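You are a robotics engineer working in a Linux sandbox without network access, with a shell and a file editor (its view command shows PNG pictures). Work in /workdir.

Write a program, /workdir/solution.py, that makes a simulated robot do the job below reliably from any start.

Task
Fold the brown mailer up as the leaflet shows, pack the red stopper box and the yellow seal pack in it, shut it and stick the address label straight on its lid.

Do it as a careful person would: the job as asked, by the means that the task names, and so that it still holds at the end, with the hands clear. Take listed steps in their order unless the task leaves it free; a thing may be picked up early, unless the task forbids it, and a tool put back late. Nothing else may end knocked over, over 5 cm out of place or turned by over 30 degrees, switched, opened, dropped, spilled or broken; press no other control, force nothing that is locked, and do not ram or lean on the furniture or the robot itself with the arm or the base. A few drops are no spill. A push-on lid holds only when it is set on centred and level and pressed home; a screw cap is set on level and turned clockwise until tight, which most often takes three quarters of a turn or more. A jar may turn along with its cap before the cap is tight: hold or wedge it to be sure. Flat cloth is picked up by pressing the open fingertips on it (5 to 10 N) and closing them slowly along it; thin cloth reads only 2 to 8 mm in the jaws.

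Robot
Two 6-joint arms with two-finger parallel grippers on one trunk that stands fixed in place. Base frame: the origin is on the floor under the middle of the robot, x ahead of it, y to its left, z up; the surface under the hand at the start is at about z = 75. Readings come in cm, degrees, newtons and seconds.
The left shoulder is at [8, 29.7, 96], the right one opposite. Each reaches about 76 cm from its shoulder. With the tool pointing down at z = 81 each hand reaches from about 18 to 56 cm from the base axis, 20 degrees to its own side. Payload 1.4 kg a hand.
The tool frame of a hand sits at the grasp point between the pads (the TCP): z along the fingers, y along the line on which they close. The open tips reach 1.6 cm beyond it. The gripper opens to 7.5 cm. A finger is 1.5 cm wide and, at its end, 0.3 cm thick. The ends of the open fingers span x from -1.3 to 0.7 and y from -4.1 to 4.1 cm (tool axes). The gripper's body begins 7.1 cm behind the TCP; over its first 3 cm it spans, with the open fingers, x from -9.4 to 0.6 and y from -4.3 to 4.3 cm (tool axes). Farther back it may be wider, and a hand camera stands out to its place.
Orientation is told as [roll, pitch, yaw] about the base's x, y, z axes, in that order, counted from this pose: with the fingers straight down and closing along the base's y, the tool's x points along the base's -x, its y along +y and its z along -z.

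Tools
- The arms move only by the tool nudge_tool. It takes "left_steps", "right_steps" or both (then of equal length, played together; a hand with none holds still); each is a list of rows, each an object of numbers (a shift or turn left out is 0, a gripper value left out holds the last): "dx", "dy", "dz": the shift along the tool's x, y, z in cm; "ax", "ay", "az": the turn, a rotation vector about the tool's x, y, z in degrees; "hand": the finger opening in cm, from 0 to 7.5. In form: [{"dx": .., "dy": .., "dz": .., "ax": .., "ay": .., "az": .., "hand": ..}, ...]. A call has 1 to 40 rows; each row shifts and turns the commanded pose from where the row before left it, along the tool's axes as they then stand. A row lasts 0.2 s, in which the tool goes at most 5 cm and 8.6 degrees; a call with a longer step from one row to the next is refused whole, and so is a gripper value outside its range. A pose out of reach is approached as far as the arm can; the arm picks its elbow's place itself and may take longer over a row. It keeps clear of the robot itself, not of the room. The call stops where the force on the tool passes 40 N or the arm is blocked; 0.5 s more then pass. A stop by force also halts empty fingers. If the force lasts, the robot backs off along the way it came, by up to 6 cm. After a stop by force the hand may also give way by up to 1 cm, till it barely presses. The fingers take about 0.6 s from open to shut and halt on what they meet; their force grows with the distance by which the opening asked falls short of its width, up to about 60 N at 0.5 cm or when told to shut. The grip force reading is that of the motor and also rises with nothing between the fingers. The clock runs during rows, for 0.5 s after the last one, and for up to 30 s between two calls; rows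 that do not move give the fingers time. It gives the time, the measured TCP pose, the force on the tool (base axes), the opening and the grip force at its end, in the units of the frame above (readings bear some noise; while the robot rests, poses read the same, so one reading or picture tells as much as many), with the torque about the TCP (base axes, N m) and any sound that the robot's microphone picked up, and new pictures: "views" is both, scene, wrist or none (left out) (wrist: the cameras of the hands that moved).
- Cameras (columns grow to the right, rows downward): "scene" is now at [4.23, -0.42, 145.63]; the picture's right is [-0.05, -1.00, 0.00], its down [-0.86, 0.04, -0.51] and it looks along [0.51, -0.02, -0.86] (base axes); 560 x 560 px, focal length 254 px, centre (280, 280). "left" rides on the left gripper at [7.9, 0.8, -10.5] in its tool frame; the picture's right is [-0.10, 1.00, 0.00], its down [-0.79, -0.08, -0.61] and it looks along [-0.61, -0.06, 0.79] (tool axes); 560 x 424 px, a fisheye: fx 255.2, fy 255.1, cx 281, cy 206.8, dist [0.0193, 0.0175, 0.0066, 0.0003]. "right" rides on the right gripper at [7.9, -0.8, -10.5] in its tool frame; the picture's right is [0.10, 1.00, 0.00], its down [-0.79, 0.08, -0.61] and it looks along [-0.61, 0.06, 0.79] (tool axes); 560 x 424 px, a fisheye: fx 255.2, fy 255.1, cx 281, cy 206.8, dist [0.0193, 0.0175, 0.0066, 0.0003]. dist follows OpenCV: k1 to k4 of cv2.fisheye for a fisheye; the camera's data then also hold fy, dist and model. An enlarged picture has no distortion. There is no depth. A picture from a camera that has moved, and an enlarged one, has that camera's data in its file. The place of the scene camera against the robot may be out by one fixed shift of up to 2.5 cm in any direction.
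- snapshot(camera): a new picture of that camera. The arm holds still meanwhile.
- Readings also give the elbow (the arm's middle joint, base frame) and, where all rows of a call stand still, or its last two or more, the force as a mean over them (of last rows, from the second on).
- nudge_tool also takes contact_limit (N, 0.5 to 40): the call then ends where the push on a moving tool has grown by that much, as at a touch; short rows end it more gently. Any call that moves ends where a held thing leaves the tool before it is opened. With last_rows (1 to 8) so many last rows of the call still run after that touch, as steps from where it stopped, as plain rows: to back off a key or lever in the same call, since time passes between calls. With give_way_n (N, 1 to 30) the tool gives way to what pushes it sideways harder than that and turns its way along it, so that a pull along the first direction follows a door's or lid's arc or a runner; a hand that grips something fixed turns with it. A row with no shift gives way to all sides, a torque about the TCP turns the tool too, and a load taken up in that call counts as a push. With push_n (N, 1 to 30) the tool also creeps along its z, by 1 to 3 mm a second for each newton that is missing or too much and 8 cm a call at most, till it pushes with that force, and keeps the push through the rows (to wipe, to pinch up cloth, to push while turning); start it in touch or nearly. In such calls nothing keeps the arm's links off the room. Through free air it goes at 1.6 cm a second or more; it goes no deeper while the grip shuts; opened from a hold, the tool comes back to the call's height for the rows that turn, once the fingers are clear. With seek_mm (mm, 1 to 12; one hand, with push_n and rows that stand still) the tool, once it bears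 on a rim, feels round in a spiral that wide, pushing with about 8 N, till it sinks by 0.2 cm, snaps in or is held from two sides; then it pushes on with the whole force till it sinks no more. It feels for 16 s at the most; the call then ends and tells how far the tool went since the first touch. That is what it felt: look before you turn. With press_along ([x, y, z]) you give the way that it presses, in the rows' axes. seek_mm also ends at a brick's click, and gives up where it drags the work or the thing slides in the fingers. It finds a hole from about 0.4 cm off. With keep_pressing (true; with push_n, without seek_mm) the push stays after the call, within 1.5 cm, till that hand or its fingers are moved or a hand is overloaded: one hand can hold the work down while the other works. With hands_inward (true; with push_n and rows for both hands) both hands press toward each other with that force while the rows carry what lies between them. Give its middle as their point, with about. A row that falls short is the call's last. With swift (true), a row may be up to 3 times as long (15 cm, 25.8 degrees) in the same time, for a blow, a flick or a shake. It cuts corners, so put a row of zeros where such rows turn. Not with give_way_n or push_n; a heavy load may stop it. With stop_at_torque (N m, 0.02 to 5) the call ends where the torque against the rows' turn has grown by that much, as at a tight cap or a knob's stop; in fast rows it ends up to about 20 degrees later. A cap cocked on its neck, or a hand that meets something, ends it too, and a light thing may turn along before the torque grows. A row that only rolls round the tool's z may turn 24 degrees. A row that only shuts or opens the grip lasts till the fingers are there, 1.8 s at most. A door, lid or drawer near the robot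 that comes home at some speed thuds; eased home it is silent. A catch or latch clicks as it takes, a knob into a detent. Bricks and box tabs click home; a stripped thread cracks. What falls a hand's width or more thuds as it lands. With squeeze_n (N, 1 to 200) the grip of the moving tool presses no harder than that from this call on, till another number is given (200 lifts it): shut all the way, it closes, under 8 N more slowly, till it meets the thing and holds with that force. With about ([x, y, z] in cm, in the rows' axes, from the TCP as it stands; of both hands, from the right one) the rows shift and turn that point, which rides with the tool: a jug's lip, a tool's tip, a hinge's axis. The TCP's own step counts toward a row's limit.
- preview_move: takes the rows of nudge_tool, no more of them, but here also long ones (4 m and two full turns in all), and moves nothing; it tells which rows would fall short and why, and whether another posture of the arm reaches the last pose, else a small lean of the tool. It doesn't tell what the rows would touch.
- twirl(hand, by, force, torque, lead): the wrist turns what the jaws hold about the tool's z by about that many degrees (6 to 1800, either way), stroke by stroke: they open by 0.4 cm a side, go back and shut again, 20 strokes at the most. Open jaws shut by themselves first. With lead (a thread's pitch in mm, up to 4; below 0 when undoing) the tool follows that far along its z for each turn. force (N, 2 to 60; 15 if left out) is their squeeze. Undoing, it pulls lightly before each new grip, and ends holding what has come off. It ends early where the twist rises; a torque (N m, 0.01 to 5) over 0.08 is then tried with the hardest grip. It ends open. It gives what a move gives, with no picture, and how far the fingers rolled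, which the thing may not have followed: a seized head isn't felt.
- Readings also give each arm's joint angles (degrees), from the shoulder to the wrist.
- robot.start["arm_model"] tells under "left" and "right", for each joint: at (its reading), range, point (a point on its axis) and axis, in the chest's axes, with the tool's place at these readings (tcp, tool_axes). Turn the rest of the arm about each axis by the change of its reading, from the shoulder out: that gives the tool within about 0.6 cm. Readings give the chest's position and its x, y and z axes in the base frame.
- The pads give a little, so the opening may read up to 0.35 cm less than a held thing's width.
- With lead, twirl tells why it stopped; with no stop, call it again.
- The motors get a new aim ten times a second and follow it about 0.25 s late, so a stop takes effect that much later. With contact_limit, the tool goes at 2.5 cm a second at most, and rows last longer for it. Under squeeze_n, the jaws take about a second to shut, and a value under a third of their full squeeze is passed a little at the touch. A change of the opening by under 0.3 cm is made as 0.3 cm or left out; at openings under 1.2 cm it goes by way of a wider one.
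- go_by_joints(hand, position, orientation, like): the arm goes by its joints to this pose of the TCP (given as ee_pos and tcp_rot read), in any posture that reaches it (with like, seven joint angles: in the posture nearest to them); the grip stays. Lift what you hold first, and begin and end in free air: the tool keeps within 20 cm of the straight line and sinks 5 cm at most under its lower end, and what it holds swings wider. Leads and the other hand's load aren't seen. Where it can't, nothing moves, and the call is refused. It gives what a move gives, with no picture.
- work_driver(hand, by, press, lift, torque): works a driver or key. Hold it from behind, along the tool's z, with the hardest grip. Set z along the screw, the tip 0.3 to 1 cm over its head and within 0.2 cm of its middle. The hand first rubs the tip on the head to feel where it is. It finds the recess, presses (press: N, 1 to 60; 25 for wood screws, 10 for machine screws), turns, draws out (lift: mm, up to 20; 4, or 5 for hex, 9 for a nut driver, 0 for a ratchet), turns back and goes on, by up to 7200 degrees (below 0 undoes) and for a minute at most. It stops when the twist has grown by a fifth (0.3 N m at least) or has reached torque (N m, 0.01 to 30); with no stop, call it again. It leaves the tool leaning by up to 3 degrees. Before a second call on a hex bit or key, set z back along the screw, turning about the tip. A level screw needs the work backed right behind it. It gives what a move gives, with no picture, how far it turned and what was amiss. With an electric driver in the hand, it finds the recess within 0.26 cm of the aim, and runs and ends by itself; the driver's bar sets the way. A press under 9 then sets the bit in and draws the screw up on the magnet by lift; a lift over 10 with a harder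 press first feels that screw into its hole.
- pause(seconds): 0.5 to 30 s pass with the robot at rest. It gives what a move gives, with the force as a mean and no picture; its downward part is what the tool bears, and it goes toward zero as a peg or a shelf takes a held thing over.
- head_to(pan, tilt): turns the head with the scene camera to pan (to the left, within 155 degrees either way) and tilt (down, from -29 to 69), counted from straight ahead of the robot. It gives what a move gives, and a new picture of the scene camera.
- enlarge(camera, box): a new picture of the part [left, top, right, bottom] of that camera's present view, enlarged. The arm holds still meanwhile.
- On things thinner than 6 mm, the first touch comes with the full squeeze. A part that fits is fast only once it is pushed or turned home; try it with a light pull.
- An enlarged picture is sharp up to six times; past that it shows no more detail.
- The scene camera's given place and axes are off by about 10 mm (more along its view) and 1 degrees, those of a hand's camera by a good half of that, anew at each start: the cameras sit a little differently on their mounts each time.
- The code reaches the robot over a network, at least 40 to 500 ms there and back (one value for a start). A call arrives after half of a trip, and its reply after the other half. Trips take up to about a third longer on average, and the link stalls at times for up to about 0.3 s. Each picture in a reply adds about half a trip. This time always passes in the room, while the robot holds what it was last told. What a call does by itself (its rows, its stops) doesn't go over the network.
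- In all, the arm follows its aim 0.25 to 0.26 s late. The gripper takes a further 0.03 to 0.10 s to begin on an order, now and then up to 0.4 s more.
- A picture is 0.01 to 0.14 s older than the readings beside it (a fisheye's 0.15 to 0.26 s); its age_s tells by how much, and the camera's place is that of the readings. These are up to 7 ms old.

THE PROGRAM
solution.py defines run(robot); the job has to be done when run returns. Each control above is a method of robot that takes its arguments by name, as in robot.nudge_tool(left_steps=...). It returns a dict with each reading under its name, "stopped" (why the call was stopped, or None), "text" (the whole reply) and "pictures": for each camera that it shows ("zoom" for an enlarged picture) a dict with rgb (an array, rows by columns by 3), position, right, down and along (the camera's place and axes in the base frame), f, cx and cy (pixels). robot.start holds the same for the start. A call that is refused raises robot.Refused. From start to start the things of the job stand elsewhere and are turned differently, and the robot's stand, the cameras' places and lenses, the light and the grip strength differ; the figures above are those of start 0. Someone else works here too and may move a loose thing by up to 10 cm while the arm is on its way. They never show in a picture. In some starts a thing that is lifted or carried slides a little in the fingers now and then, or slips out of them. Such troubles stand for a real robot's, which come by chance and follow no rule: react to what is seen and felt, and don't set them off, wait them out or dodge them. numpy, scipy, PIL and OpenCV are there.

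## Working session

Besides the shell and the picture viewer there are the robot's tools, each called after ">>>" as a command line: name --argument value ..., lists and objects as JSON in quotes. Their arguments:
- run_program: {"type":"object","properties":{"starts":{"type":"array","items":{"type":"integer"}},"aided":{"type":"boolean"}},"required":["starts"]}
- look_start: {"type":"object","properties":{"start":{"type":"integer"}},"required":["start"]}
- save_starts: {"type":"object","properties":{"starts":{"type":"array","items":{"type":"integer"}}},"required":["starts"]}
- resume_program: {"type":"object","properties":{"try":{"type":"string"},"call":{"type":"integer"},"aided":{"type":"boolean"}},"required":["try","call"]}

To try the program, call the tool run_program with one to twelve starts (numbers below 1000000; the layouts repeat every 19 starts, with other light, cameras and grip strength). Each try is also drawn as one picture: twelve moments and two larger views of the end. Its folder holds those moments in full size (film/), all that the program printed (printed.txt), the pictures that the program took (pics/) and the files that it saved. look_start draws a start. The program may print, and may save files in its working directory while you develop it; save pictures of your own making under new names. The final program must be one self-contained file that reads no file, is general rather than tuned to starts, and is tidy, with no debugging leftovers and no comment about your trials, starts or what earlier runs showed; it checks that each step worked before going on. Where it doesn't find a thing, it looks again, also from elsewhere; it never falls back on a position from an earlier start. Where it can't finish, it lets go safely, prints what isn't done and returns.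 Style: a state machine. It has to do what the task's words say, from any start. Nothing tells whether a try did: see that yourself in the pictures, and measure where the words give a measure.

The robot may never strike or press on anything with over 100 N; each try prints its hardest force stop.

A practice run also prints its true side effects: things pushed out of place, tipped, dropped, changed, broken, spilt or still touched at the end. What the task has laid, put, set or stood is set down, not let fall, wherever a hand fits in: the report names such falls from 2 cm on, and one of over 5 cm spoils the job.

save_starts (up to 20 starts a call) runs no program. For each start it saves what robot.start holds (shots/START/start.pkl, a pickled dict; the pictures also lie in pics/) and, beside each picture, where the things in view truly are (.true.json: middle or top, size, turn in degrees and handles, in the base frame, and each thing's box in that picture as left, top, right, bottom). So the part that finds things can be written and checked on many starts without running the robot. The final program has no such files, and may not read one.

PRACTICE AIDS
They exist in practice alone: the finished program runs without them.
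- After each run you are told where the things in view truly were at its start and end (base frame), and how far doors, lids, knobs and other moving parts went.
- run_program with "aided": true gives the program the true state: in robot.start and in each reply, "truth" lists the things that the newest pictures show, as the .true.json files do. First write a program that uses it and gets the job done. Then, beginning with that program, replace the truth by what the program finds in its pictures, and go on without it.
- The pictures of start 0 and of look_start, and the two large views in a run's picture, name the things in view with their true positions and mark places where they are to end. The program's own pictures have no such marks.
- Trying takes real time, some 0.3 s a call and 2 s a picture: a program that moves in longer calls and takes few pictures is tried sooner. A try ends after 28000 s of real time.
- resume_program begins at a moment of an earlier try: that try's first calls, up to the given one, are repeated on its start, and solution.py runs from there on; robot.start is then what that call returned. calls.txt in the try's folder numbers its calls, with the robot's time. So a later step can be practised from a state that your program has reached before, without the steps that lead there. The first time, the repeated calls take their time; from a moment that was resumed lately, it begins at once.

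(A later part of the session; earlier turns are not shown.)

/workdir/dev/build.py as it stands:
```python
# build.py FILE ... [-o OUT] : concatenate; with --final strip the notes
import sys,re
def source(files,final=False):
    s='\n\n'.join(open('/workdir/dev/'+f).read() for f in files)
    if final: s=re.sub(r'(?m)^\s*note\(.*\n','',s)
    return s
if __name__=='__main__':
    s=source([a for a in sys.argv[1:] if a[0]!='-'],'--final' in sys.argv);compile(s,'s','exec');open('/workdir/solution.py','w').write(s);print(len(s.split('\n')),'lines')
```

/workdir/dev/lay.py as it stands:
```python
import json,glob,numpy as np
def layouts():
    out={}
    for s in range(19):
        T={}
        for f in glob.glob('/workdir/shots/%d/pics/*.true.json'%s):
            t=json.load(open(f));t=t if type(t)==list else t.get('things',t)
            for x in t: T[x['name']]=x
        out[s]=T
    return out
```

```bash
cd /workdir/dev; cat fin/e_eyes.py; cat fin/z_dev.py fin/z_run.py
```

```text
GAZES = ((0, 62), (22, 56), (-22, 56), (0, 48))
UNFIXED = (np.eye(3), np.zeros(3))
Sighting = namedtuple("Sighting", "axes turn shift ray")


def disc(radius):
    return cv2.getStructuringElement(cv2.MORPH_ELLIPSE, (2 * int(radius + 0.5) + 1,) * 2)


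def ground(low, high, cell, height=0.0):
    """A grid of points over the table."""
    ticks = [np.arange(a, b, cell) for a, b in zip(low, high)]
    return np.stack(np.meshgrid(*ticks, [TABLE + height], indexing="ij"), -1)[:, :, 0]


def outside_of(outline, pixels):
    """How far each pixel lies outside the convex hull of the outline's points."""
    hull = outline[cv2.convexHull(outline.astype(np.float32), returnPoints=False)[:, 0]]
    normals = (np.roll(hull, -1, 0) - hull) @ vec((0, -1), (1, 0))
    normals /= np.linalg.norm(normals, axis=1, keepdims=True) + 1e-9
    return (pixels @ normals.T - (hull * normals).sum(1)).max(1)


def overlay(view, mask, points, corners_at, guesses):
    """Move a convex thing, from the best of the guesses, till it covers what the mask shows at the points.

    Gives its parameters and the share of overlap.
    """
    pixels, shown = view.project(points), view.sample(mask.astype(np.float32), points[None])[0]

    def cover(x, blur):
        return expit(-outside_of(view.project(corners_at(x)), pixels) / view.scale(points[0]) / blur)

    x = min(guesses, key=lambda guess: np.abs(cover(guess, 0.3) - shown).sum())
    for blur in (0.3, 0.08):
        x = least_squares(lambda x: cover(x, blur) - shown, x, max_nfev=15, x_scale="jac").x
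    covered = cover(x, 0.02)
    return x, np.minimum(covered, shown).sum() / max(np.maximum(covered, shown).sum(), 1)


def fingertip_error(view, pose):
    """How far from its expected place a hand's camera shows the tip of the shut fingers."""
    corner, across = pose.p + pose.R @ LOW_CORNER, pose.R[:, 1]
    out = unit(np.cross(across, corner - view.position))
    out *= np.sign(out @ pose.R[:, 2])
    a, b = np.meshgrid(np.arange(-2.5, 1.5, 0.04), np.arange(-1.6, 1.61, 0.04), indexing="ij")
    shifts = a[..., None] * out + b[..., None] * across
    light = view.sample(view.light, corner + shifts)
    parts, _ = ndimage.label(light < np.percentile(light, (8, 70)).mean())
    finger = parts == np.bincount(parts[0][parts[0] > 0], minlength=1).argmax()
    top = np.flatnonzero(finger.any(1))[-4:]
    error = shifts[top][finger[top]].mean(0) + 0.06 * out
    return error if np.linalg.norm(error) < 1.3 else np.zeros(3)


class Eyes:
    """The cameras, and how to find the things of the job in their pictures."""

    def __init__(self, arms):
        self.arms, self.fix, self.tint, self.overview = arms, UNFIXED, None, None
        self.gaze = GAZES[0]

    def view(self, picture):
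        return View(picture, self.fix, self.arms.cover(), self.tint)

    def wide(self, gaze=None):
        pan, tilt = gaze or self.gaze
        picture = self.arms.call("head_to", pan=pan, tilt=tilt)["pictures"]["scene"]
        if self.tint is None:
            self.tint = View(picture, self.fix).tint
        self.overview = self.view(picture)
        return self.overview

    def search(self, finder, *arguments):
        """Try a finder on a new wide picture and, if need be, with the head turned elsewhere."""
        for gaze in dict.fromkeys((self.gaze, *GAZES)):
            self.wide(gaze)
            found = finder(*arguments)
            if found is not None:
                break
        if gaze != self.gaze:
            self.wide()
        return found

    def close(self, point, size):
        """An enlarged picture, size cm wide, round a point."""
        half = min(round(size / 2 * self.overview.scale(point)), 279)
        left, top = (int(x) for x in np.clip(self.overview.project(point) - half, 0, 559 - 2 * half))
        reply = self.arms.call("enlarge", camera="scene", box=[left, top, left + 2 * half, top + 2 * half])
        return self.view(reply["pictures"]["zoom"])

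    def correct(self, T, start, end):
        """Put the camera right, so that what it showed at start it shows at end, turned by T."""
        R, shift = self.fix
        self.fix = T @ R, T @ (shift - start) + end
        self.overview = View(self.overview.picture, self.fix, self.overview.arms, self.tint)

    def find_blank(self):
        """The flat blank. Its size and flatness also tell the camera's height and tilt."""
        worth, shape = locate(self.overview, Shape(vec(38, 2, TABLE), np.eye(3), {}), 20, range(-180, 180, 5))
        if worth < 0.25:
            return None
        view = self.close(shape.origin + 8 * shape.M[:, 0], 68)
        shape = refine(view, shape, (3, 3, 2, 1, 1, 4), {}, (1.0, 0.6, 0.4, 0.25, 0.15, 0.1))[0]
        note("blank", worth, share_met(view, shape), shape.origin, rotvec(shape.M))
        if share_met(view, shape) < 0.3:
            return None
        T = from_rotvec(np.degrees(np.cross(shape.M[:, 2], EZ)))
        origin = (view.position + T @ (shape.origin - view.position)) * vec(1, 1, 0) + EZ * TABLE
        self.correct(T, shape.origin, origin)
        return Shape(origin, turn(EZ, heading(T @ shape.M[:, 0])), {})

    def sight(self, hand, blank):
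        """What a hand's camera tells over the flat blank: how the hand is truly turned and shifted."""
        pose = self.arms.reading(hand)
        view = View(self.arms.call("snapshot", camera=hand)["pictures"][hand], UNFIXED, self.arms.cover())
        shapes = [blank, locate(view, blank, 6, range(-9, 10, 3))[1]]
        shapes = [refine(view, s, (2, 2, 1, 4, 4, 4), {}, (1.5, 1.2, 1, 0.8, 0.6, 0.4, 0.25))[0] for s in shapes]
        shapes = [refine(view, s, (2, 2, 2, 4, 4, 4), {}, (0.25, 0.15, 0.1, 0.1))[0] for s in shapes]
        shape = max(shapes, key=lambda s: agreement(view, s))
        T = blank.M @ shape.M.T
        tcp = T @ (pose.p + fingertip_error(view, pose) - shape.origin) + blank.origin
        note("sight", hand, share_met(view, shape), rotvec(T), tcp - pose.p, fingertip_error(view, pose))
        if share_met(view, shape) < 0.35 or np.linalg.norm(rotvec(T)) > 12:
            return None
        return Sighting(joint_axes(hand, pose), rotvec(T), tcp - pose.p, unit(pose.p + pose.R @ LOW_CORNER - view.position))

    def calibrate(self, sightings):
        """Put the hands' readings and the scene camera right, so that they agree. Gives the shift of the scene."""
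        shifts = {}
        for hand, seen in sightings.items():
            # The motors tell the height well, so an error in height is the camera's, along its view.
            rows = np.vstack([np.c_[EX, EY, one.ray] for one in seen])
            shifts[hand] = np.linalg.lstsq(rows, np.concatenate([one.shift for one in seen]), rcond=None)[0] * (1, 1, 0)
        common = np.mean(list(shifts.values()), 0)
        for hand, seen in sightings.items():
            rows = np.vstack([one.axes.T for one in seen] + [np.eye(6) / 6])
            turns = np.concatenate([one.turn for one in seen] + [np.zeros(6)])
            self.arms.skew[hand] = np.linalg.lstsq(rows, turns, rcond=None)[0]
            self.arms.offset[hand] = (shifts[hand] - common) / 2
            note("calibrated", hand, self.arms.skew[hand], self.arms.offset[hand], common, rows @ self.arms.skew[hand] - turns)
        self.correct(np.eye(3), common, np.zeros(3))
        return -common

    def colour_mask(self, view, name):
        red, yellow = np.moveaxis(view.hues, 2, 0)
        if name.startswith("red"):
            return red - 1.4 * np.abs(yellow) > 0.09
        return (yellow - 2.2 * red > 0.13) & (red > -0.11) & (view.light > 3.8)

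    def item_at(self, view, name, centre, mailer):
        """The item of that colour round centre, and how well it fits."""
        points = ground(centre[:2] - 8, centre[:2] + 8, 0.25, 1).reshape(-1, 3)
        points = points[view.shows(points) & (mailer.first_hit(view.position, points)[1] < 0)]
        if len(points) < 1000:
            return None, 0
        glare = view.light > max(5.4, np.median(view.sample(view.light, points[None])) + 0.12)
        mask = (self.colour_mask(view, name) | glare).astype(np.uint8)
        mask = cv2.morphologyEx(mask, cv2.MORPH_OPEN, disc(0.06 * view.scale(centre)))
        mask = ndimage.binary_fill_holes(cv2.morphologyEx(mask, cv2.MORPH_CLOSE, disc(0.9 * view.scale(centre))))
        inside = view.sample(mask.astype(np.float32), points[None])[0] > 0.5
        if inside.sum() < 150:
            return None, 0
        guesses = [vec(*np.median(points[inside], 0)[:2], yaw) for yaw in range(-90, 90, 15)]
        length, width, thickness = SIZES[name]
        fits = []
        for size, bonus in (((length, width, thickness), 0.03), ((length, thickness, width), 0)):
            place, overlap = overlay(view, mask, points, lambda x: put(corners(size), x), guesses)
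            fits.append((Item(place, size), overlap + bonus))
        return max(fits, key=lambda fit: fit[1])

    def item_near(self, name, mailer, centre):
        for _ in range(2):
            centre = vec(*centre[:2], TABLE)
            item, overlap = self.item_at(self.close(centre, 26), name, centre, mailer)
            note("item", name, item and item.place, item and item.size[2], overlap)
            if item is None or np.linalg.norm(item.place[:2] - centre[:2]) < 3:
                break
            centre = item.place
        return item if overlap > 0.78 else None

    def find_item(self, name, mailer):
        """An item, on the table or in the mailer."""
        view, grid = self.overview, ground((15, -50), (90, 60), 0.4, 1.5)
        mask = view.sample(self.colour_mask(view, name).astype(np.float32), grid) > 0.5
        mask = cv2.morphologyEx(mask.astype(np.uint8), cv2.MORPH_CLOSE, disc(4))
        _, _, stats, middles = cv2.connectedComponentsWithStats(cv2.morphologyEx(mask, cv2.MORPH_OPEN, disc(2)))
        areas = stats[:, cv2.CC_STAT_AREA] * 0.4 ** 2
        for i in np.argsort(np.abs(np.log(areas / 60)))[:3]:
            item = 8 < areas[i] < 140 and self.item_near(name, mailer, grid[round(middles[i, 1]), round(middles[i, 0])])
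            if item:
                return item
        return None

    def paper_at(self, view, points, corners_at, guesses):
        """Fit the label to the white paper that the picture shows at the points."""
        points = points[view.shows(points)]
        if len(points) < 500:
            return guesses[0], 0
        paper = np.percentile(view.sample(view.light, points[None]), 95)
        mask = ndimage.binary_fill_holes((view.light > paper - 0.3) & (view.brown < 0.6)).astype(np.uint8)
        mask = cv2.morphologyEx(mask, cv2.MORPH_CLOSE, disc(0.5 * view.scale(points[0])))
        return overlay(view, ndimage.binary_fill_holes(mask), points, corners_at, guesses)

    def find_label(self):
        """The label's place on its feeder; its heading runs from its free end to the feeder."""
        grid = ground((22, -62), (78, 20), 0.5, FEEDER[2])
        light, best = self.overview.sample(self.overview.light, grid), (0, None)
        cells = ground((-11, -11), (11.1, 11.1), 0.5) - EZ * TABLE
        for yaw in range(-80, 81, 10):
            along, across, _ = np.moveaxis(cells @ turn(EZ, yaw), 2, 0)
            paper = (np.abs(along) < LABEL[0] / 2) & (np.abs(across) < LABEL[1] / 2)
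            feeder = (np.abs(along - 2) < 7) & (np.abs(across) < 5.5) & ~paper
            template = paper / paper.sum() - feeder / feeder.sum()
            score = cv2.matchTemplate(light, template.astype(np.float32), cv2.TM_CCORR)
            if score.max() > best[0]:
                best = score.max(), vec(*grid[22:, 22:][np.unravel_index(score.argmax(), score.shape)][:2], yaw)
        worth, place = best
        if worth < 0.5:
            return None
        view = self.close(put(EZ * FEEDER[2], place), 24)
        points = put(ground((-6.5, -5), (6.5, 5), 0.15, FEEDER[2] - TABLE).reshape(-1, 3), place)
        place, overlap = self.paper_at(view, points, lambda x: put(corners(LABEL, FEEDER[2]), x), [place])
        note("label", worth, place, overlap)
        return place if overlap > 0.8 else None

    def label_at(self, middle, M):
        """How a label expected at middle with axes M lies in its plane (shift and turn), and how well that fits."""
        points = (ground((-6, -4.5), (6, 4.5), 0.15).reshape(-1, 3) - EZ * TABLE) @ M.T + middle
        return self.paper_at(self.close(middle, 20), points,
                             lambda x: (put(corners(LABEL), x) - EZ * TABLE) @ M.T + middle, [np.zeros(3)])

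    def map_room(self, blank, items, label):
        """The table's outline, and points on all that stands on it and is not to be moved."""
        view, cell = self.overview, 0.5
        grid = ground((17.5, -70), (88, 65), cell)
        pixels = view.project(grid.reshape(-1, 3))

        def round_about(points, margin):
            near = outside_of(view.project(points), pixels) < margin * view.scale(points[0])
            return near.reshape(grid.shape[:2])

        logs = view.sample(view.logs, grid)
        steep = sum(ndimage.gaussian_gradient_magnitude(logs[..., i], 0.8) for i in range(3)) > 0.13
        gray = np.linalg.norm(view.sample(cv2.GaussianBlur(view.hues, (0, 0), 1.5), grid), axis=2) < 0.1
        loose = ndimage.binary_dilation((blank.first_hit(view.position, grid.reshape(-1, 3))[0] >= 0)
                                        .reshape(gray.shape), disc(4))
        parts, _ = ndimage.label(ndimage.binary_opening(gray & ~steep, disc(2)))
        beside = parts[ndimage.binary_dilation(loose, disc(3)) & (parts > 0) & (grid[..., 0] > blank.origin[0])]
        table = np.isin(parts, np.flatnonzero(np.bincount(beside, minlength=1) > 20))
        (front, right, _), (back, left, _) = np.percentile(grid[table], (0.2, 99.8), axis=0) + vec((-1,), (1,))
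        feeder = vec(*put(vec(4.15, 0, 0), label)[:2], label[2])
        for item in items:
            loose |= round_about(put(corners(item.size), item.place), 3)
        unknown = ~(table | loose | round_about(put(corners(FEEDER), feeder), 2.5))
        unknown &= view.shows(grid.reshape(-1, 3)).reshape(table.shape) & (grid[..., 0] > front + 3)
        unknown = ndimage.binary_opening(unknown & (grid[..., 1] < left - 3) & (grid[..., 0] < back), disc(5))
        rim = unknown & ~ndimage.binary_erosion(unknown, disc(1))
        low = ndimage.binary_dilation(view.sample(view.hues[..., 0], grid) > 0.6, disc(14))
        fixed = [block_points(feeder, feeder[2], FEEDER), put(corners(LABEL, FEEDER[2]), label)]
        fixed += [grid[rim & (~low | (z < 4))][::2] + EZ * z for z in np.arange(0, 26, 1.75)]
        return Room(self.arms, rectangle(front, back, right, left), np.vstack(fixed))
import pickle as _pickle, time as _time
_LOG = []
def note(*a):
    def f(x):
        if isinstance(x, (float, np.floating)): return '%.2f' % x
        if isinstance(x, np.ndarray): return str(np.round(x, 1).tolist()).replace(' ', '')
        return str(x)
    print(len(_LOG), *map(f, a), file=open('log.txt', 'a'))
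class Logged:
    def __init__(s, robot):
        s.robot = robot; s.start = robot.start; s.Refused = robot.Refused; s.last = dict(robot.start); s.said = {}
    def __getattr__(s, name):
        def call(**k):
            r = getattr(s.robot, name)(**k); s.last.update(r)
            keep = {a: b for a, b in s.last.items() if a not in ('text', 'arm_model', 'heard', 'pictures', 'truth') and 'reach' not in a}
            keep.update({a: b for a, b in r.items() if a != 'text'})
            _LOG.append((name, k, keep))
            for a, b in r.items():
                if (a in ('heard', 'stopped') and b) or 'out of reach' in a: note('  !!', a, str(b)[:170])
            for h in SIDE:
                if h + '_steps' in k:
                    p, R = vec(*r[h + '_ee_pos']), from_rpy(r[h + '_tcp_rot'])
                    note('   .', h[0], 't%.0f' % r['time'], 'tip', p + R @ TIP, 'F', vec(*r[h + '_ft_force']), 'o', r[h + '_opening'])
            if name == 'enlarge':
                out = []
                for t in [t for t in r.get('truth', []) if 'centre' in t]:
                    n = t['name'].replace('brown mailer', '').strip().replace('left ', 'L').replace('right ', 'R').replace('front ', 'f').replace('back ', 'b').replace(' wall', '').replace('lid wing', 'wing').replace(' flap', '')
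                    v = round(t['now']) if 'now' in t else '%s %s %s' % (str(t['centre']).replace(' ', ''), t['yaw'] + (90 if n in ('', 'address label') else 0), t['tilt'])
                    if s.said.get(n, 0) != v: out.append('%s %s' % (n[:6] or 'M', v))
                    s.said[n] = v
                if out: note('  T', '; '.join(out))
            return r
        return call
def save_log(): _pickle.dump(_LOG, open('log.pkl', 'wb'))
_CFG = dict(stop=None, troubles=4, resume=None, until=1500)
#CFG
class _Halt(Exception): pass
_STATES, _note, _JOB = {}, note, []
def _snap(j):
    a, e = j.arms, j.eyes
    return dict(shape=j.shape and (j.shape.origin, j.shape.M, dict(j.shape.angles)), room=j.room and (j.room.outline, j.room.fixed), zone=j.zone,
                items={n: tuple(i) for n, i in j.items.items()}, stations=dict(j.stations), moved=set(j.moved), latched=set(j.latched),
                skew=dict(a.skew), offset=dict(a.offset), told={h: tuple(p) for h, p in a.told.items()}, unsure=set(a.unsure), fix=e.fix, tint=e.tint, gaze=e.gaze,
                now={k: v for k, v in a.now.items() if k not in ('pictures', 'truth', 'text')})
def _restore(j, d):
    a, e = j.arms, j.eyes
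    j.shape = Shape(*d['shape']); j.room = Room(a, *d['room']); j.zone = d['zone']; j.items = {n: Item(*i) for n, i in d['items'].items()}
    j.stations, j.moved, j.latched = d['stations'], d['moved'], d['latched']; a.skew, a.offset, a.unsure = d['skew'], d['offset'], d['unsure']
    a.told = {h: Pose(*p) for h, p in d['told'].items()}; e.fix, e.tint, e.gaze = d['fix'], d['tint'], d['gaze']; a.now.update(d['now'])
def note(*a):
    _note(*a)
    if a[0] == '==':
        _STATES[len(_LOG)] = a[1], _snap(_JOB[0]); _pickle.dump(_STATES, open('states.pkl', 'wb'))
        if a[1] == _CFG['stop'] or a[4] > _CFG['until']: raise _Halt
    if a[0] == 'TROUBLE':
        _CFG['troubles'] -= 1
        if _CFG['troubles'] <= 0: raise _Halt
def run(robot):
    robot = Logged(robot); keep = None
    if _CFG['resume']:
        name, keep = _pickle.load(open('/workdir/runs/%s/states.pkl' % _CFG['resume'][0], 'rb'))[_CFG['resume'][1]]
        robot.start = {**keep['now'], **robot.start}; robot.last = dict(robot.start)
    job = Job(robot); _JOB.append(job)
    if keep:
        _restore(job, keep); job.eyes.wide()
        def survey(): return getattr(job, name)
        job.survey = survey
    try: job.run()
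    except _Halt: pass
    finally: save_log()
```

```bash
cd /workdir/dev; cat fin/b_shape.py; for s in 8 15; do echo "=== $s"; grep -v '^[0-9]*    \.' ../runs/039_start$s/log.txt | cut -c1-200 | grep -v sight | grep -v '  T '| head -40; done
```

```text
NAMES = list(PANELS)
CHAINS = {"base": []}
for _name in NAMES[1:]:
    CHAINS[_name] = CHAINS[PANELS[_name][0]] + [_name]


def panel_map(scale=10):
    """Which panel lies at each place of the flat blank."""
    labels = np.full((80 * scale, 80 * scale), -1, np.int8)
    for i, name in enumerate(NAMES):
        cv2.fillPoly(labels, [np.round((PANELS[name][3][:, 1::-1] + 40) * scale).astype(np.int32)], i)
    return labels


def rim_samples(step=0.6):
    """Points along the panels' outlines: the panel, the place, and the directions along and out of the rim."""
    rows = []
    for i, name in enumerate(NAMES):
        outline = PANELS[name][3]
        for a, b in zip(outline, np.roll(outline, -1, 0)):
            along = unit(b - a)
            out = np.cross(along, EZ) * np.sign(np.cross(along, EZ) @ (a - outline.mean(0)))
            count = max(1, round(np.linalg.norm(b - a) / step))
            rows += [np.r_[i, a + (b - a) * (k + 0.5) / count, along, out] for k in range(count)]
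    rows = np.array(rows)
    return rows[:, 0].astype(int), rows[:, 1:4], rows[:, 4:7], rows[:, 7:]


PANEL_MAP = panel_map()
RIM = rim_samples()


class View:
    """A picture, with the camera's place put right."""

    def __init__(self, picture, fix, arms=None, tint=None):
        R, shift = fix
        self.picture, self.arms = picture, arms
        self.position = R @ np.array(picture["position"]) + shift
        self.axes = R @ np.column_stack([picture["right"], picture["down"], picture["along"]])
        self.f, self.centre = picture["f"], vec(picture["cx"] - 0.5, picture["cy"] - 0.5)
        self.logs = np.log(cv2.GaussianBlur(picture["rgb"].astype(np.float32), (0, 0), 0.8) + 6)
        self.light, hues = self.logs.mean(2), -np.diff(self.logs)
        self.tint = self.tint_of(hues) if tint is None else tint
        self.hues = hues - self.tint[0]
        self.brown = self.hues.sum(2) / self.tint[1]

    def tint_of(self, hues):
        """The hue of the gray table, and how much warmer the card is."""
        hues = self.sample(hues, ground((25, -25), (65, 32), 0.5)).reshape(-1, 2)
        warm = hues.sum(1)
        card = warm > np.percentile(warm, 10) + 0.35
        gray = np.median(hues[~card], 0)
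        return gray, np.median(warm[card]) - gray.sum() if card.any() else 0.55

    def scale(self, point):
        """Pixels to the cm at a point."""
        return self.f / ((point - self.position) @ self.axes[:, 2])

    def project(self, points):
        local = (np.asarray(points, float) - self.position) @ self.axes
        if self.picture.get("model") != "fisheye":
            return local[..., :2] / local[..., 2:] * self.f + self.centre
        off_axis = np.linalg.norm(local[..., :2], axis=-1, keepdims=True) + 1e-9
        angle = np.arctan2(off_axis, local[..., 2:])
        angle *= np.polyval([*self.picture["dist"][::-1], 1], angle ** 2)
        return local[..., :2] / off_axis * angle * self.f + self.centre

    def sample(self, image, points):
        pixels = self.project(points).astype(np.float32)
        return cv2.remap(image, pixels[..., 0], pixels[..., 1], cv2.INTER_LINEAR, borderMode=cv2.BORDER_REPLICATE)

    def shows(self, points):
        """Which points lie in the picture and are not hidden by the arms."""
        pixels = self.project(points)
        inside = ((pixels > 4) & (pixels < np.array(self.light.shape[::-1]) - 5)).all(1)
        inside &= points[:, 0] > DECK[0] + 2.5 + (DECK[1] - points[:, 2]) / 7
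        inside &= np.linalg.norm(pixels - self.centre, axis=1) < 1.05 * self.f if "dist" in self.picture else True
        centres, radii = self.arms[0] - self.position, self.arms[1]
        rays = points - self.position
        far = np.linalg.norm(rays, axis=1, keepdims=True)
        depth = rays / far @ centres.T
        hidden = ((centres ** 2).sum(1) - depth ** 2 < radii ** 2) & (depth < far + 1) & (depth > radii + 3)
        return inside & ~hidden.any(1)


class Shape:
    """The mailer in the room: the place and axes of its base and the angle of each crease."""

    def __init__(self, origin, M, angles):
        self.origin, self.M, self.angles = origin, M, dict(angles)
        placed = placements(origin, M, angles)
        self.R = np.array([placed[name][0] for name in NAMES])
        self.t = np.array([placed[name][1] for name in NAMES])

    def bent(self, changes):
        return Shape(self.origin, self.M, {**self.angles, **changes})

    def first_hit(self, eye, points):
        """The first panel on the line of sight to each point (or -1), and how far before the point it lies."""
        start = np.einsum("kji,kj->ki", self.R, eye - self.t)[:, None]
        rays = (points - eye) @ self.R
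        share = -start[..., 2] / np.where(np.abs(rays[..., 2]) < 1e-6, 1e-6, rays[..., 2])
        cells = np.clip((start[..., :2] + rays[..., :2] * share[..., None] + 40) * 10 + 0.5, 0, 799).astype(int)
        hit = PANEL_MAP[cells[..., 0], cells[..., 1]] == np.arange(len(NAMES))[:, None]
        share = np.where(hit, share, 9)
        before = (1 - share.min(0)) * np.linalg.norm(points - eye, axis=1)
        return np.where(hit.any(0), share.argmin(0), -1), before

    def edges(self, view):
        """The rim points that the picture should show: panel, place, direction across, and if on the outline."""
        panel = RIM[0]
        points, along, out = (np.einsum("nij,nj->ni", self.R[panel], x) for x in RIM[1:])
        points, normal = points + self.t[panel], self.R[panel, :, 2]
        across = np.cross(points - view.position, along)
        size = np.linalg.norm(across, axis=1, keepdims=True)
        across *= np.where((across * out).sum(1, keepdims=True) < 0, -1, 1) / size
        next_to, cover = self.first_hit(view.position, points + across * 0.1)
        beside, gap = self.first_hit(view.position, points + across * 0.45)
        outline = beside < 0
        level = (np.abs((self.R[beside, :, 2] * normal).sum(1)) > 0.9) & (np.abs(gap) < 0.6)
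        spread = size[:, 0] / np.linalg.norm(points - view.position, axis=1)
        keep = np.where(outline, next_to < 0, ~level & (cover < 0.5) & (gap < 0.5) & bool(self.angles))
        keep &= (np.arange(len(points)) * 0.618 % 1 < spread) & view.shows(points)
        points = points + across * (outline * np.abs((across * normal).sum(1)) * CARD / 2)[:, None]
        return panel[keep], points[keep], across[keep], outline[keep]

    def levers(self, panel, points, creases):
        """How the points move with a shift (cm) and a turn (degrees) of the whole, and with each crease."""
        moves = [np.broadcast_to(axis, points.shape) for axis in np.eye(3)]
        moves += [np.radians(np.cross(axis, points - self.origin)) for axis in np.eye(3)]
        for name in creases:
            i, (_, point, axis, _) = NAMES.index(name), PANELS[name]
            rides = np.array([name in CHAINS[other] for other in NAMES])[panel, None]
            moves.append(rides * np.radians(np.cross(self.R[i] @ axis, points - self.R[i] @ point - self.t[i])))
        return np.stack(moves, 1)


def evidence(view, points, across, outline, reach):
    """Offsets across the expected edges, and how much the picture looks like such an edge at each."""
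    offsets = np.arange(-reach - 0.1, reach + 0.11, 0.05)
    line = points[:, None] + across[:, None] * offsets[:, None]
    brown, light = np.clip(view.sample(view.brown, line), 0, 1.1), view.sample(view.light, line)
    step = np.clip((brown[:, :-4] - brown[:, 4:]) / 0.5, 0, 1.3) * np.clip(brown[:, :-4] / 0.5, 0, 1)
    shade = np.tanh(np.abs(light[:, :-4] - light[:, 4:]) / 0.25)
    shade *= np.clip(np.minimum(brown[:, :-4], brown[:, 4:]) / 0.3 - 1, 0, 1)
    return offsets[2:-2], np.where(outline[:, None], step, 0.7 * shade)


def support(view, shape, slack=0.15):
    """The sum over the expected edge points of how well the picture meets them, and their number."""
    panel, *edge = shape.edges(view)
    if not len(panel):
        return 0, 0
    return np.minimum(evidence(view, *edge, slack)[1].max(1), 1).sum(), len(panel)


def refine(view, shape, doubt, loose, widths=(0.6, 0.4, 0.25, 0.15, 0.1)):
    """Pull the shape onto the picture's edges.

    doubt tells how far the base may be shifted and turned, loose how far each crease may be off.
    Gives the new shape and the doubt that is left, in the same order.
    """
    prior = 1 / np.square(np.r_[doubt, list(loose.values())] + 1e-4)
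    moved, known = np.zeros(len(prior)), np.diag(prior)
    for width in widths:
        panel, points, across, outline = shape.edges(view)
        if len(panel) < 8:
            break
        J = np.einsum("nkj,nj->nk", shape.levers(panel, points, loose), across)
        offsets, met = evidence(view, points, across, outline, 0.2 + 2.5 * width)
        step = np.zeros(len(prior))
        for _ in range(6):
            pull = met ** 3 * np.exp(-0.5 * ((offsets - (J @ step)[:, None]) / width) ** 2)
            total = pull.sum(1) + 1e-9
            weight = total / (total + 0.8) / (0.25 + width) ** 2
            known = J.T * weight @ J + np.diag(prior)
            step = np.linalg.solve(known, J.T @ (weight * (pull @ offsets) / total) - prior * moved)
        moved += step
        angles = {name: shape.angles.get(name, 0) + change for name, change in zip(loose, step[6:])}
        shape = Shape(shape.origin + step[:3], from_rotvec(step[3:6]) @ shape.M, {**shape.angles, **angles})
    return shape, np.sqrt(np.diag(np.linalg.inv(known)))


def locate(view, shape, reach, turns):
    """The shift along the table and the turn at which the shape's outline covers the most brown card."""
    cell = 0.5
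    half = 36 + reach
    grid = ground(shape.origin[:2] - half, shape.origin[:2] + half, cell)
    brown = view.sample(view.brown, grid)
    field = np.clip(brown * 2.5 - 1.25, -1, 1) * view.shows(grid.reshape(-1, 3)).reshape(brown.shape)
    best, size = (-np.inf, shape), round(72 / cell)
    for angle in turns:
        turned = Shape(shape.origin, turn(EZ, angle) @ shape.M, shape.angles)
        mask = np.zeros((size, size), np.uint8)
        for name, R, t in zip(NAMES, turned.R, turned.t):
            rays = PANELS[name][3] @ R.T + t - view.position
            shadow = view.position + rays * (TABLE - view.position[2]) / rays[:, 2:] - shape.origin
            cv2.fillPoly(mask, [np.round((shadow[:, 1::-1] + 36) / cell * 8).astype(np.int32)], 1, shift=3)
        template = 2.0 * mask - cv2.dilate(mask, np.ones((11, 11), np.uint8))
        score = cv2.matchTemplate(field.astype(np.float32), template.astype(np.float32), cv2.TM_CCORR)
        shift = vec(*np.unravel_index(score.argmax(), score.shape)) * cell - reach
        worth = score.max() / np.abs(template).sum()
        if worth > best[0]:
            best = worth, Shape(shape.origin + vec(*shift, 0), turned.M, shape.angles)
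    return best


def agreement(view, shape):
    met, count = support(view, shape)
    return met - 0.3 * count


def share_met(view, shape):
    met, count = support(view, shape)
    return met / max(count, 30)


def fit(view, shape, ranges, reach=5):
    """The shape that suits the picture best: near the given one, with some creases free within ranges."""
    steady = {name: 1.5 for name, angle in shape.angles.items() if abs(angle) > 8}
    on_table = (1.5, 1.5, 0, 0, 0, 4)
    unsure = {**steady, **{name: (high - low) / 4 for name, (low, high) in ranges.items()}}
    starts = (shape, locate(view, shape, reach, range(-3 * reach, 3 * reach + 1, 3))[1])
    results = []
    for guess in starts:
        if results and np.linalg.norm(guess.origin - results[0][1].origin) < 0.5:
            break
        guess = Shape(*(lambda s: (s.origin, s.M))(refine(view, guess, on_table, unsure)[0]), shape.angles)
        for name, (low, high) in list(ranges.items()) * min(2, len(ranges)):
            trials = [guess.bent({name: angle}) for angle in np.arange(low, high + 1, 2.5)]
            guess = max(trials, key=lambda s: agreement(view, s) - abs(s.angles[name] - shape.angles.get(name, 0)) / 20)
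        guess, doubt = refine(view, guess, on_table, {**steady, **dict.fromkeys(ranges, 4)}, (0.25, 0.15, 0.1))
        results.append((agreement(view, guess), guess, doubt))
    return max(results, key=lambda result: result[0])
=== 8
0 == survey 1 t 0.00
4 blank 0.88 0.80 [43.9,-4.8,75.1] [0.7,0.0,45.6]
6 route left 4 0
8 route left 4 0
13 route right 4 0
15 route right 4 0
19   look 0.85 [44.2,-5.5,45.6]
19 calibrated left [2.3,-0.2,-0.2,-0.2,3.7,-0.2] [0.6,0.0,-0.6] [1.2,0.2,-0.0] [-0.2,0.1,-0.0,-0.4,0.3,-0.2,0.5,-0.3,0.3,0.4,-0.0,-0.0,-0.0,0.6,-0.0]
19 calibrated right [-1.4,-0.6,-0.6,-0.6,-1.7,0.2] [-0.6,-0.0,0.3] [1.2,0.2,-0.0] [0.1,0.1,0.1,-0.4,0.0,-0.4,0.2,-0.2,0.3,-0.2,-0.1,-0.1,-0.1,-0.3,0.0]
21 label 0.93 [44.2,-35.8,8.7] 0.97
23 item yellow seal pack [64.3,29.4,31.7] 1.80 1.01
25 item red stopper box [47.2,30.1,-48.8] 2.80 1.01
25 TROUBLE found no room to work on the mailer
27 == survey 2 t 60.00
29 blank 0.87 0.81 [43.0,-5.7,75.0] [0.1,0.0,45.7]
31 route left 4 0
33 route left 4 0
38 route right 4 0
40 route right 4 0
44   look 0.85 [43.1,-5.9,45.7]
44 calibrated left [2.2,-0.2,-0.2,-0.2,3.7,-0.2] [0.5,0.0,-0.6] [0.0,-0.2,-0.0] [-0.2,0.1,0.0,-0.5,0.2,-0.2,0.5,-0.2,0.3,0.4,-0.0,-0.0,-0.0,0.6,-0.0]
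44 calibrated right [-2.1,-0.5,-0.5,-0.5,-1.9,-0.4] [-0.5,-0.0,0.5] [0.0,-0.2,-0.0] [0.1,0.2,-0.3,-0.2,-0.1,0.2,0.2,-0.1,0.1,-0.3,-0.1,-0.1,-0.1,-0.3,-0.1]
46 label 0.93 [44.3,-35.8,8.6] 0.97
47 item yellow seal pack [64.3,29.4,31.7] 1.80 1.01
48 item red stopper box [47.2,30.1,-49.0] 2.80 1.01
48 TROUBLE found no room to work on the mailer
49 == survey 3 t 107.80
51 blank 0.88 0.80 [43.0,-5.7,75.0] [0.0,0.0,45.7]
53 route left 4 0
55 route left 4 0
60 route right 4 0
62 route right 4 0
66   look 0.85 [43.1,-5.7,45.7]
66 calibrated left [2.3,-0.2,-0.2,-0.2,3.7,-0.1] [0.5,-0.0,-0.6] [0.0,0.0,-0.0] [-0.2,0.1,0.1,-0.5,0.2,-0.2,0.5,-0.3,0.2,0.4,-0.0,-0.0,-0.0,0.6,-0.0]
66 calibrated right [-2.1,-0.5,-0.5,-0.5,-2.0,-0.3] [-0.5,0.0,0.5] [0.0,0.0,-0.0] [0.1,0.3,-0.1,-0.1,-0.1,0.1,-0.0,-0.2,0.1,-0.4,-0.1,-0.1,-0.1,-0.3,-0.1]
68 label 0.92 [44.3,-35.8,8.5] 0.96
69 item yellow seal pack [64.3,29.4,31.7] 1.80 1.01
70 item red stopper box [47.2,30.0,-49.0] 2.80 1.01
70 stations [43.0,2.0,0.0] [37.0,0.0,0.0] [44.0,6.0,0.0] [40.0,0.0,0.0] [42.0,8.0,0.0]
70 == fold_back_ears 1 t 150.30
=== 15
0 == survey 1 t 0.00
4 blank 0.83 0.84 [38.2,16.8,74.3] [0.2,1.1,29.0]
6 route left 4 0
8 route left 4 0
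13 route right 4 0
15 route right 4 0
19   look 0.90 [39.5,16.9,29.0]
19 calibrated left [0.4,-0.1,-0.1,-0.1,0.5,-2.8] [-0.4,0.6,0.6] [0.1,0.5,0.0] [-0.3,0.3,-0.0,-0.4,0.0,-0.2,0.6,-0.4,0.2,0.1,-0.0,-0.0,-0.0,0.1,-0.5]
19 calibrated right [-2.6,0.9,0.9,0.9,0.9,-3.0] [0.4,-0.6,-0.5] [0.1,0.5,0.0] [0.1,0.0,0.4,-0.7,-0.2,-0.6,0.4,0.1,0.2,-0.4,0.1,0.1,0.1,0.1,-0.5]
21 label 0.96 [36.0,-29.0,-6.2] 0.93
23 item yellow seal pack [51.1,46.4,-82.5] 1.80 1.01
25 item red stopper box [24.9,45.9,-31.9] 2.80 0.96
25 TROUBLE found no room to work on the mailer
27 == survey 2 t 57.10
29 blank 0.86 0.85 [39.4,16.4,75.1] [0.1,0.1,29.0]
31 route left 4 0
33 route left 4 0
38 route right 4 0
40 route right 4 0
44   look 0.89 [39.6,16.4,29.0]
44 calibrated left [0.4,-0.1,-0.1,-0.1,0.5,-2.8] [-0.3,0.5,0.6] [0.2,0.1,-0.0] [-0.3,0.3,0.0,-0.3,0.0,-0.2,0.5,-0.3,0.2,0.1,-0.0,-0.0,-0.0,0.1,-0.5]
44 calibrated right [-1.9,0.8,0.8,0.8,1.2,-2.2] [0.3,-0.5,-0.6] [0.2,0.1,-0.0] [0.5,0.0,0.1,-0.8,-0.0,-0.1,0.4,-0.0,0.1,-0.3,0.1,0.1,0.1,0.2,-0.4]
46 label 0.96 [36.0,-29.1,-6.0] 0.93
47 item yellow seal pack [51.1,46.2,-82.8] 1.80 1.01
48 item red stopper box [24.8,45.8,-32.0] 2.80 0.96
48 TROUBLE found no room to work on the mailer
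50 == survey 3 t 104.20
52 blank 0.86 0.85 [39.4,16.3,75.0] [0.0,0.0,29.0]
54 route left 4 0
56 route left 4 0
61 route right 4 0
63 route right 4 0
67   look 0.90 [39.4,16.3,29.0]
67 calibrated left [0.5,-0.1,-0.1,-0.1,0.5,-2.7] [-0.4,0.4,0.5] [0.0,-0.0,-0.0] [-0.3,0.3,-0.0,-0.3,0.1,-0.2,0.5,-0.4,0.2,0.1,-0.0,-0.0,-0.0,0.1,-0.5]
67 calibrated right [-2.1,0.8,0.8,0.8,1.0,-2.5] [0.4,-0.4,-0.5] [0.0,-0.0,-0.0] [0.3,0.1,0.1,-0.7,-0.1,-0.2,0.4,-0.1,0.1,-0.4,0.1,0.1,0.1,0.2,-0.4]
69 label 0.96 [36.0,-29.1,-6.1] 0.93
70 item yellow seal pack [51.1,46.2,-82.7] 1.80 1.00
71 item red stopper box [24.8,45.7,-31.9] 2.80 0.97
71 TROUBLE found no room to work on the mailer
```

```bash
cd /workdir/dev; cat ideal.py | head -150; cat /tmp/v5.py; cat wd.py
```

```text
"""Ideal-world dry run of the whole job: arms follow exactly, looks confirm the belief."""
import sys,pickle,time,traceback;sys.path.insert(0,'/workdir/dev')
from build import source
from lay import layouts
exec(compile(source(['fin/%s.py'%f for f in 'a_core b_shape c_arms d_plan e_eyes f_moves g_job'.split()]),'/tmp/all.py','exec'))
open('/tmp/all.py','w').write(source(['fin/%s.py'%f for f in 'a_core b_shape c_arms d_plan e_eyes f_moves g_job'.split()]))
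from guard import body_room,arm_room
VERB=0
def fmt(a): return ' '.join('%.1f'%x if isinstance(x,(float,np.floating)) else str(np.round(x,1).tolist()).replace(' ','') if isinstance(x,np.ndarray) else str(x) for x in a)
def note(*a):
    if VERB or a[0] in ('stations','aside','shove','TROUBLE','label grasp') or (a[0]=='route' and a[3]>1.5): print('    ',fmt(a))
class Ideal:
    class Refused(Exception): pass
    def __init__(s,r):
        s.cmd={h:Pose(vec(*r[h+'_ee_pos']),from_rpy(r[h+'_tcp_rot'])) for h in SIDE};s.open={h:7.5 for h in SIDE};s.t=0;s.job=None;s.low={};s.width=None;s.start=s.reply();s.calls=0
    def reply(s):
        r={'time':s.t,'stopped':None}
        for h in SIDE:
            p,R=s.cmd[h][:2];r.update({h+'_ee_pos':p.tolist(),h+'_tcp_rot':Rotation.from_matrix(R@DOWN).as_euler('xyz',degrees=True).tolist(),h+'_opening':max(s.open[h],s.width[1] if s.width and s.width[0]==h else .22),h+'_joint angles':[0]*7})
        return r
    def worst(s,k,v):
        fr=[f.name for f in traceback.extract_stack() if f.filename=='/tmp/all.py' and f.name not in('call','play','move','go','work','run','reach')]
        key=(k,'/'.join(fr[:3]));s.low[key]=min(s.low.get(key,99),v)
    def nudge_tool(s,left_steps=None,right_steps=None,**k):
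        rows={h:r for h,r in (('left',left_steps),('right',right_steps)) if r};n=len(next(iter(rows.values())));s.t+=.2*n+.5+.3;s.calls+=1
        assert n<=40 and all(len(r)==n for r in rows.values())
        for i in range(n):
            for h,rr in rows.items():
                w=rr[i];p,R=s.cmd[h][:2];dp=vec(*[w.get(k,0) for k in ('dx','dy','dz')]);dr=vec(*[w.get(k,0) for k in ('ax','ay','az')])
                assert np.linalg.norm(dp)<=5 and np.linalg.norm(dr)<=8.6 and 0<=w.get('hand',0)<=7.5,w
                s.cmd[h]=Pose(p+R@dp,R@from_rotvec(dr));s.open[h]=w.get('hand',s.open[h])
                q,room=joints_for(h,*s.cmd[h][:2]);b=arm_balls(h,q,s.open[h])
                if room<2: s.worst('J'+h[0],room)
                o=own_room(*b,h)
                if o<-1.5: s.worst('body'+h[0],o)
                if s.job.room:
                    c=s.job.room.clearance(*b)
                    if c<.8: s.worst('fixed'+h[0],c)
                    for nm,it in s.job.items.items():
                        if not (s.job.load and s.job.load[0]==nm) and not any(f.name in('pick','set_down','set_on_table','put_in') for f in traceback.extract_stack()):
                            c=(cdist(b[0],item_points(it)).min(1)-b[1]).min()
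                            if c<-.2: s.worst(nm[:3]+h[0],c)
            g=gap(*[pose_balls(h,opened(s.cmd[h],s.open[h])) for h in SIDE])
            if g<1: s.worst('arms',g)
        return s.reply()
LAY=layouts();ROOMS=pickle.load(open('/workdir/dev/rooms.pkl','rb'))
class Mock(Job):
    def survey(s):
        T=s.T;m=T['brown mailer'];s.room=None;s.shape=Shape(vec(*m['centre'][:2],75),turn(EZ,m['yaw']+90),{})
        s.eyes.sight=lambda *a:1
        for h in SIDE: s.sight(h)
        s.items={n:Item(vec(*T[n]['centre'][:2],wrap(2*T[n]['yaw'])/2),SIZES[n]) for n in SIZES};l=T['address label'];s.lab=lab=vec(*l['centre'][:2],wrap(l['yaw']+90))
        if s.k in ROOMS: s.room=Room(s.arms,*ROOMS[s.k])
        else:
            feeder=vec(*put(vec(4.15,0,0),lab)[:2],lab[2]);s.room=Room(s.arms,rectangle({11:29,16:31,9:24}.get(s.k,17.5),84,-60,42),np.vstack([block_points(feeder,feeder[2],FEEDER),put(corners(LABEL,FEEDER[2]),lab)]))
        s.eyes.search=lambda f:lab;s.eyes.label_at=lambda *a:((0,0,0),.9 if s.arms.opening('right')<.3 and s.arms.aim('right').p[1]>-25 or s.stuck else 0);s.stuck=0
        t=time.time();s.plan();print('     plan %.1fs'%(time.time()-t));return s.fold_back_ears
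    def look(s,ranges=()):
        s.arms.robot.t+=2
        c=s.room.clearance(put(s.card(),s.place)) if s.room else 9
        if c<1: s.arms.robot.worst('card',c)
    def find(s,n): s.arms.robot.t+=2;return s.items[n]
    def pick(s,n,h,g):
        g0=s.arms.grip
        def grip(*a): s.arms.robot.width=(h,s.items[n].size[1]);g0(*a)
        s.arms.grip=grip;super().pick(n,h,g);s.arms.grip=g0
    def set_down(s,*a): super().set_down(*a);s.arms.robot.width=None
    def seat_tabs(s,h,c): s.arms.clicks+=1;super().seat_tabs(h,c)
    def take_label(s): r=super().take_label();s.stuck=1;return r
    def tuck_in(s,h):
        p=s.arms.point;side=s.side('right');s.arms.point=lambda *a:side.at(*tuck_spot(sys._getframe(1).f_locals['lid']));super().tuck_in(h);s.arms.point=p
    def scoop_front_wall(s): super().scoop_front_wall()
if __name__=='__main__':
    VERB='-v' in sys.argv
    for k in [int(a) for a in sys.argv[1:] if a[0]!='-'] or range(19):
        t0=time.time();R=Ideal(pickle.load(open('/workdir/shots/%d/start.pkl'%k,'rb')));J=Mock(R);R.job=J;J.T=LAY[k];J.k=k;print('== layout',k,flush=True)
        try: J.run()
        except Exception: traceback.print_exc()
        print('     t %.0f calls %d cpu %.0f'%(R.t,R.calls,time.time()-t0),'; '.join('%s %s %.1f'%(*a,v) for a,v in R.low.items()),flush=True)
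exec(open('/workdir/dev/wd.py').read())
I=[];QUIET=len(sys.argv)>1;ROOMS={}
for k,pic,T,r in wides():
    t0=time.time();E=Eyes(Arms(Fake(r,pic)));E.wide();B=E.find_blank();m=T['brown mailer']
    if B is None: print(k,'NO BLANK');continue
    e0=np.r_[B.origin[:2]-m['centre'][:2],wrap(heading(B.M[:,0])-m['yaw']-90)]
    E.correct(turn(EZ,-e0[2]),B.origin,vec(*m['centre'][:2],75));B=Shape(vec(*m['centre'][:2],75),turn(EZ,m['yaw']+90),{})
    items={n:E.find_item(n,B) for n in SIZES};lab=E.find_label();out=[]
    for n,it in items.items(): out.append(None if it is None else (np.round(np.r_[it.place[:2]-T[n]['centre'][:2],wrap(2*(it.place[2]-T[n]['yaw']))/2],1).tolist(),it.size[2]))
    l=T['address label'];out.append(None if lab is None else np.round(np.r_[lab[:2]-l['centre'][:2],wrap(lab[2]-l['yaw']-90)],1).tolist())
    room=E.map_room(B,[i for i in items.values() if i],lab);ROOMS[k]=(room.outline,room.fixed)
    print(k,np.round(e0,1),*out,np.round(room.outline[[0,2]].ravel()),'%.1fs'%(time.time()-t0))
    V=E.overview;X,Y=np.meshgrid(np.arange(100,10,-.33),np.arange(62,-75,-.33),indexing='ij');im=V.sample(pic['rgb'],np.stack([X,Y,X*0+75],-1));px=lambda p:(int((62-p[1])/.33),int((100-p[0])/.33))
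    cv2.rectangle(im,px(room.outline[0]),px(room.outline[2]),(0,255,0))
    for p in room.fixed: cv2.circle(im,px(p),1,(0,0,255) if p[2]<80 else (255,0,255),-1)
    cv2.putText(im,str(k),(3,20),0,.7,(255,255,0),2);I.append(im)
sheet(I,4,310);pickle.dump(ROOMS,open('/workdir/dev/rooms.pkl','wb'))
# wide pictures of run 032/033 with truth; Replay = fake arms that emulate zooms by upscaling
import pickle,glob,sys,time;sys.path.insert(0,"/workdir/dev")
from build import source
exec(source(['fin/a_core.py','fin/b_shape.py','fin/c_arms.py','fin/d_plan.py','fin/e_eyes.py']))
QUIET=0
def note(*a):
    if not QUIET: print('   ',*['%.2f'%x if isinstance(x,float) else np.round(x,1) if isinstance(x,np.ndarray) else x for x in a])
NOFIX=(np.eye(3),np.zeros(3))
def wides():
    out=[]
    for d in sorted(glob.glob('/workdir/runs/032*')):
        L=pickle.load(open(d+'/log.pkl','rb'));r=[r for n,k,r in L if n=='head_to'][0]
        out.append((int(d.split('start')[1])%19,r['pictures']['scene'],{t['name']:t for t in r['truth']},r))
    return out
class Fake:
    Refused=KeyError
    def __init__(s,r,pic): s.start=r;s.pic=pic;s.queue=[]
    def head_to(s,**k): return dict(pictures=dict(scene=s.pic))
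    def enlarge(s,camera,box):
        if s.queue: return s.queue.pop(0)
        l,t,r,b=box;p=dict(s.pic);k=560/(r-l);p.update(rgb=cv2.resize(p['rgb'][t:b,l:r],(560,560),interpolation=cv2.INTER_CUBIC),f=p['f']*k,cx=(p['cx']-l)*k,cy=(p['cy']-t)*k);return dict(pictures=dict(zoom=p))
def sheet(I,cols,size=None,out='/tmp/a.png'):
    if size: I=[cv2.resize(i,(size,int(size*i.shape[0]/i.shape[1])),interpolation=cv2.INTER_AREA) for i in I]
    I=list(I);I+=[I[0]*0]*(-len(I)%cols)
    cv2.imwrite(out,np.vstack([np.hstack(I[i:i+cols]) for i in range(0,len(I),cols)])[...,::-1])
```

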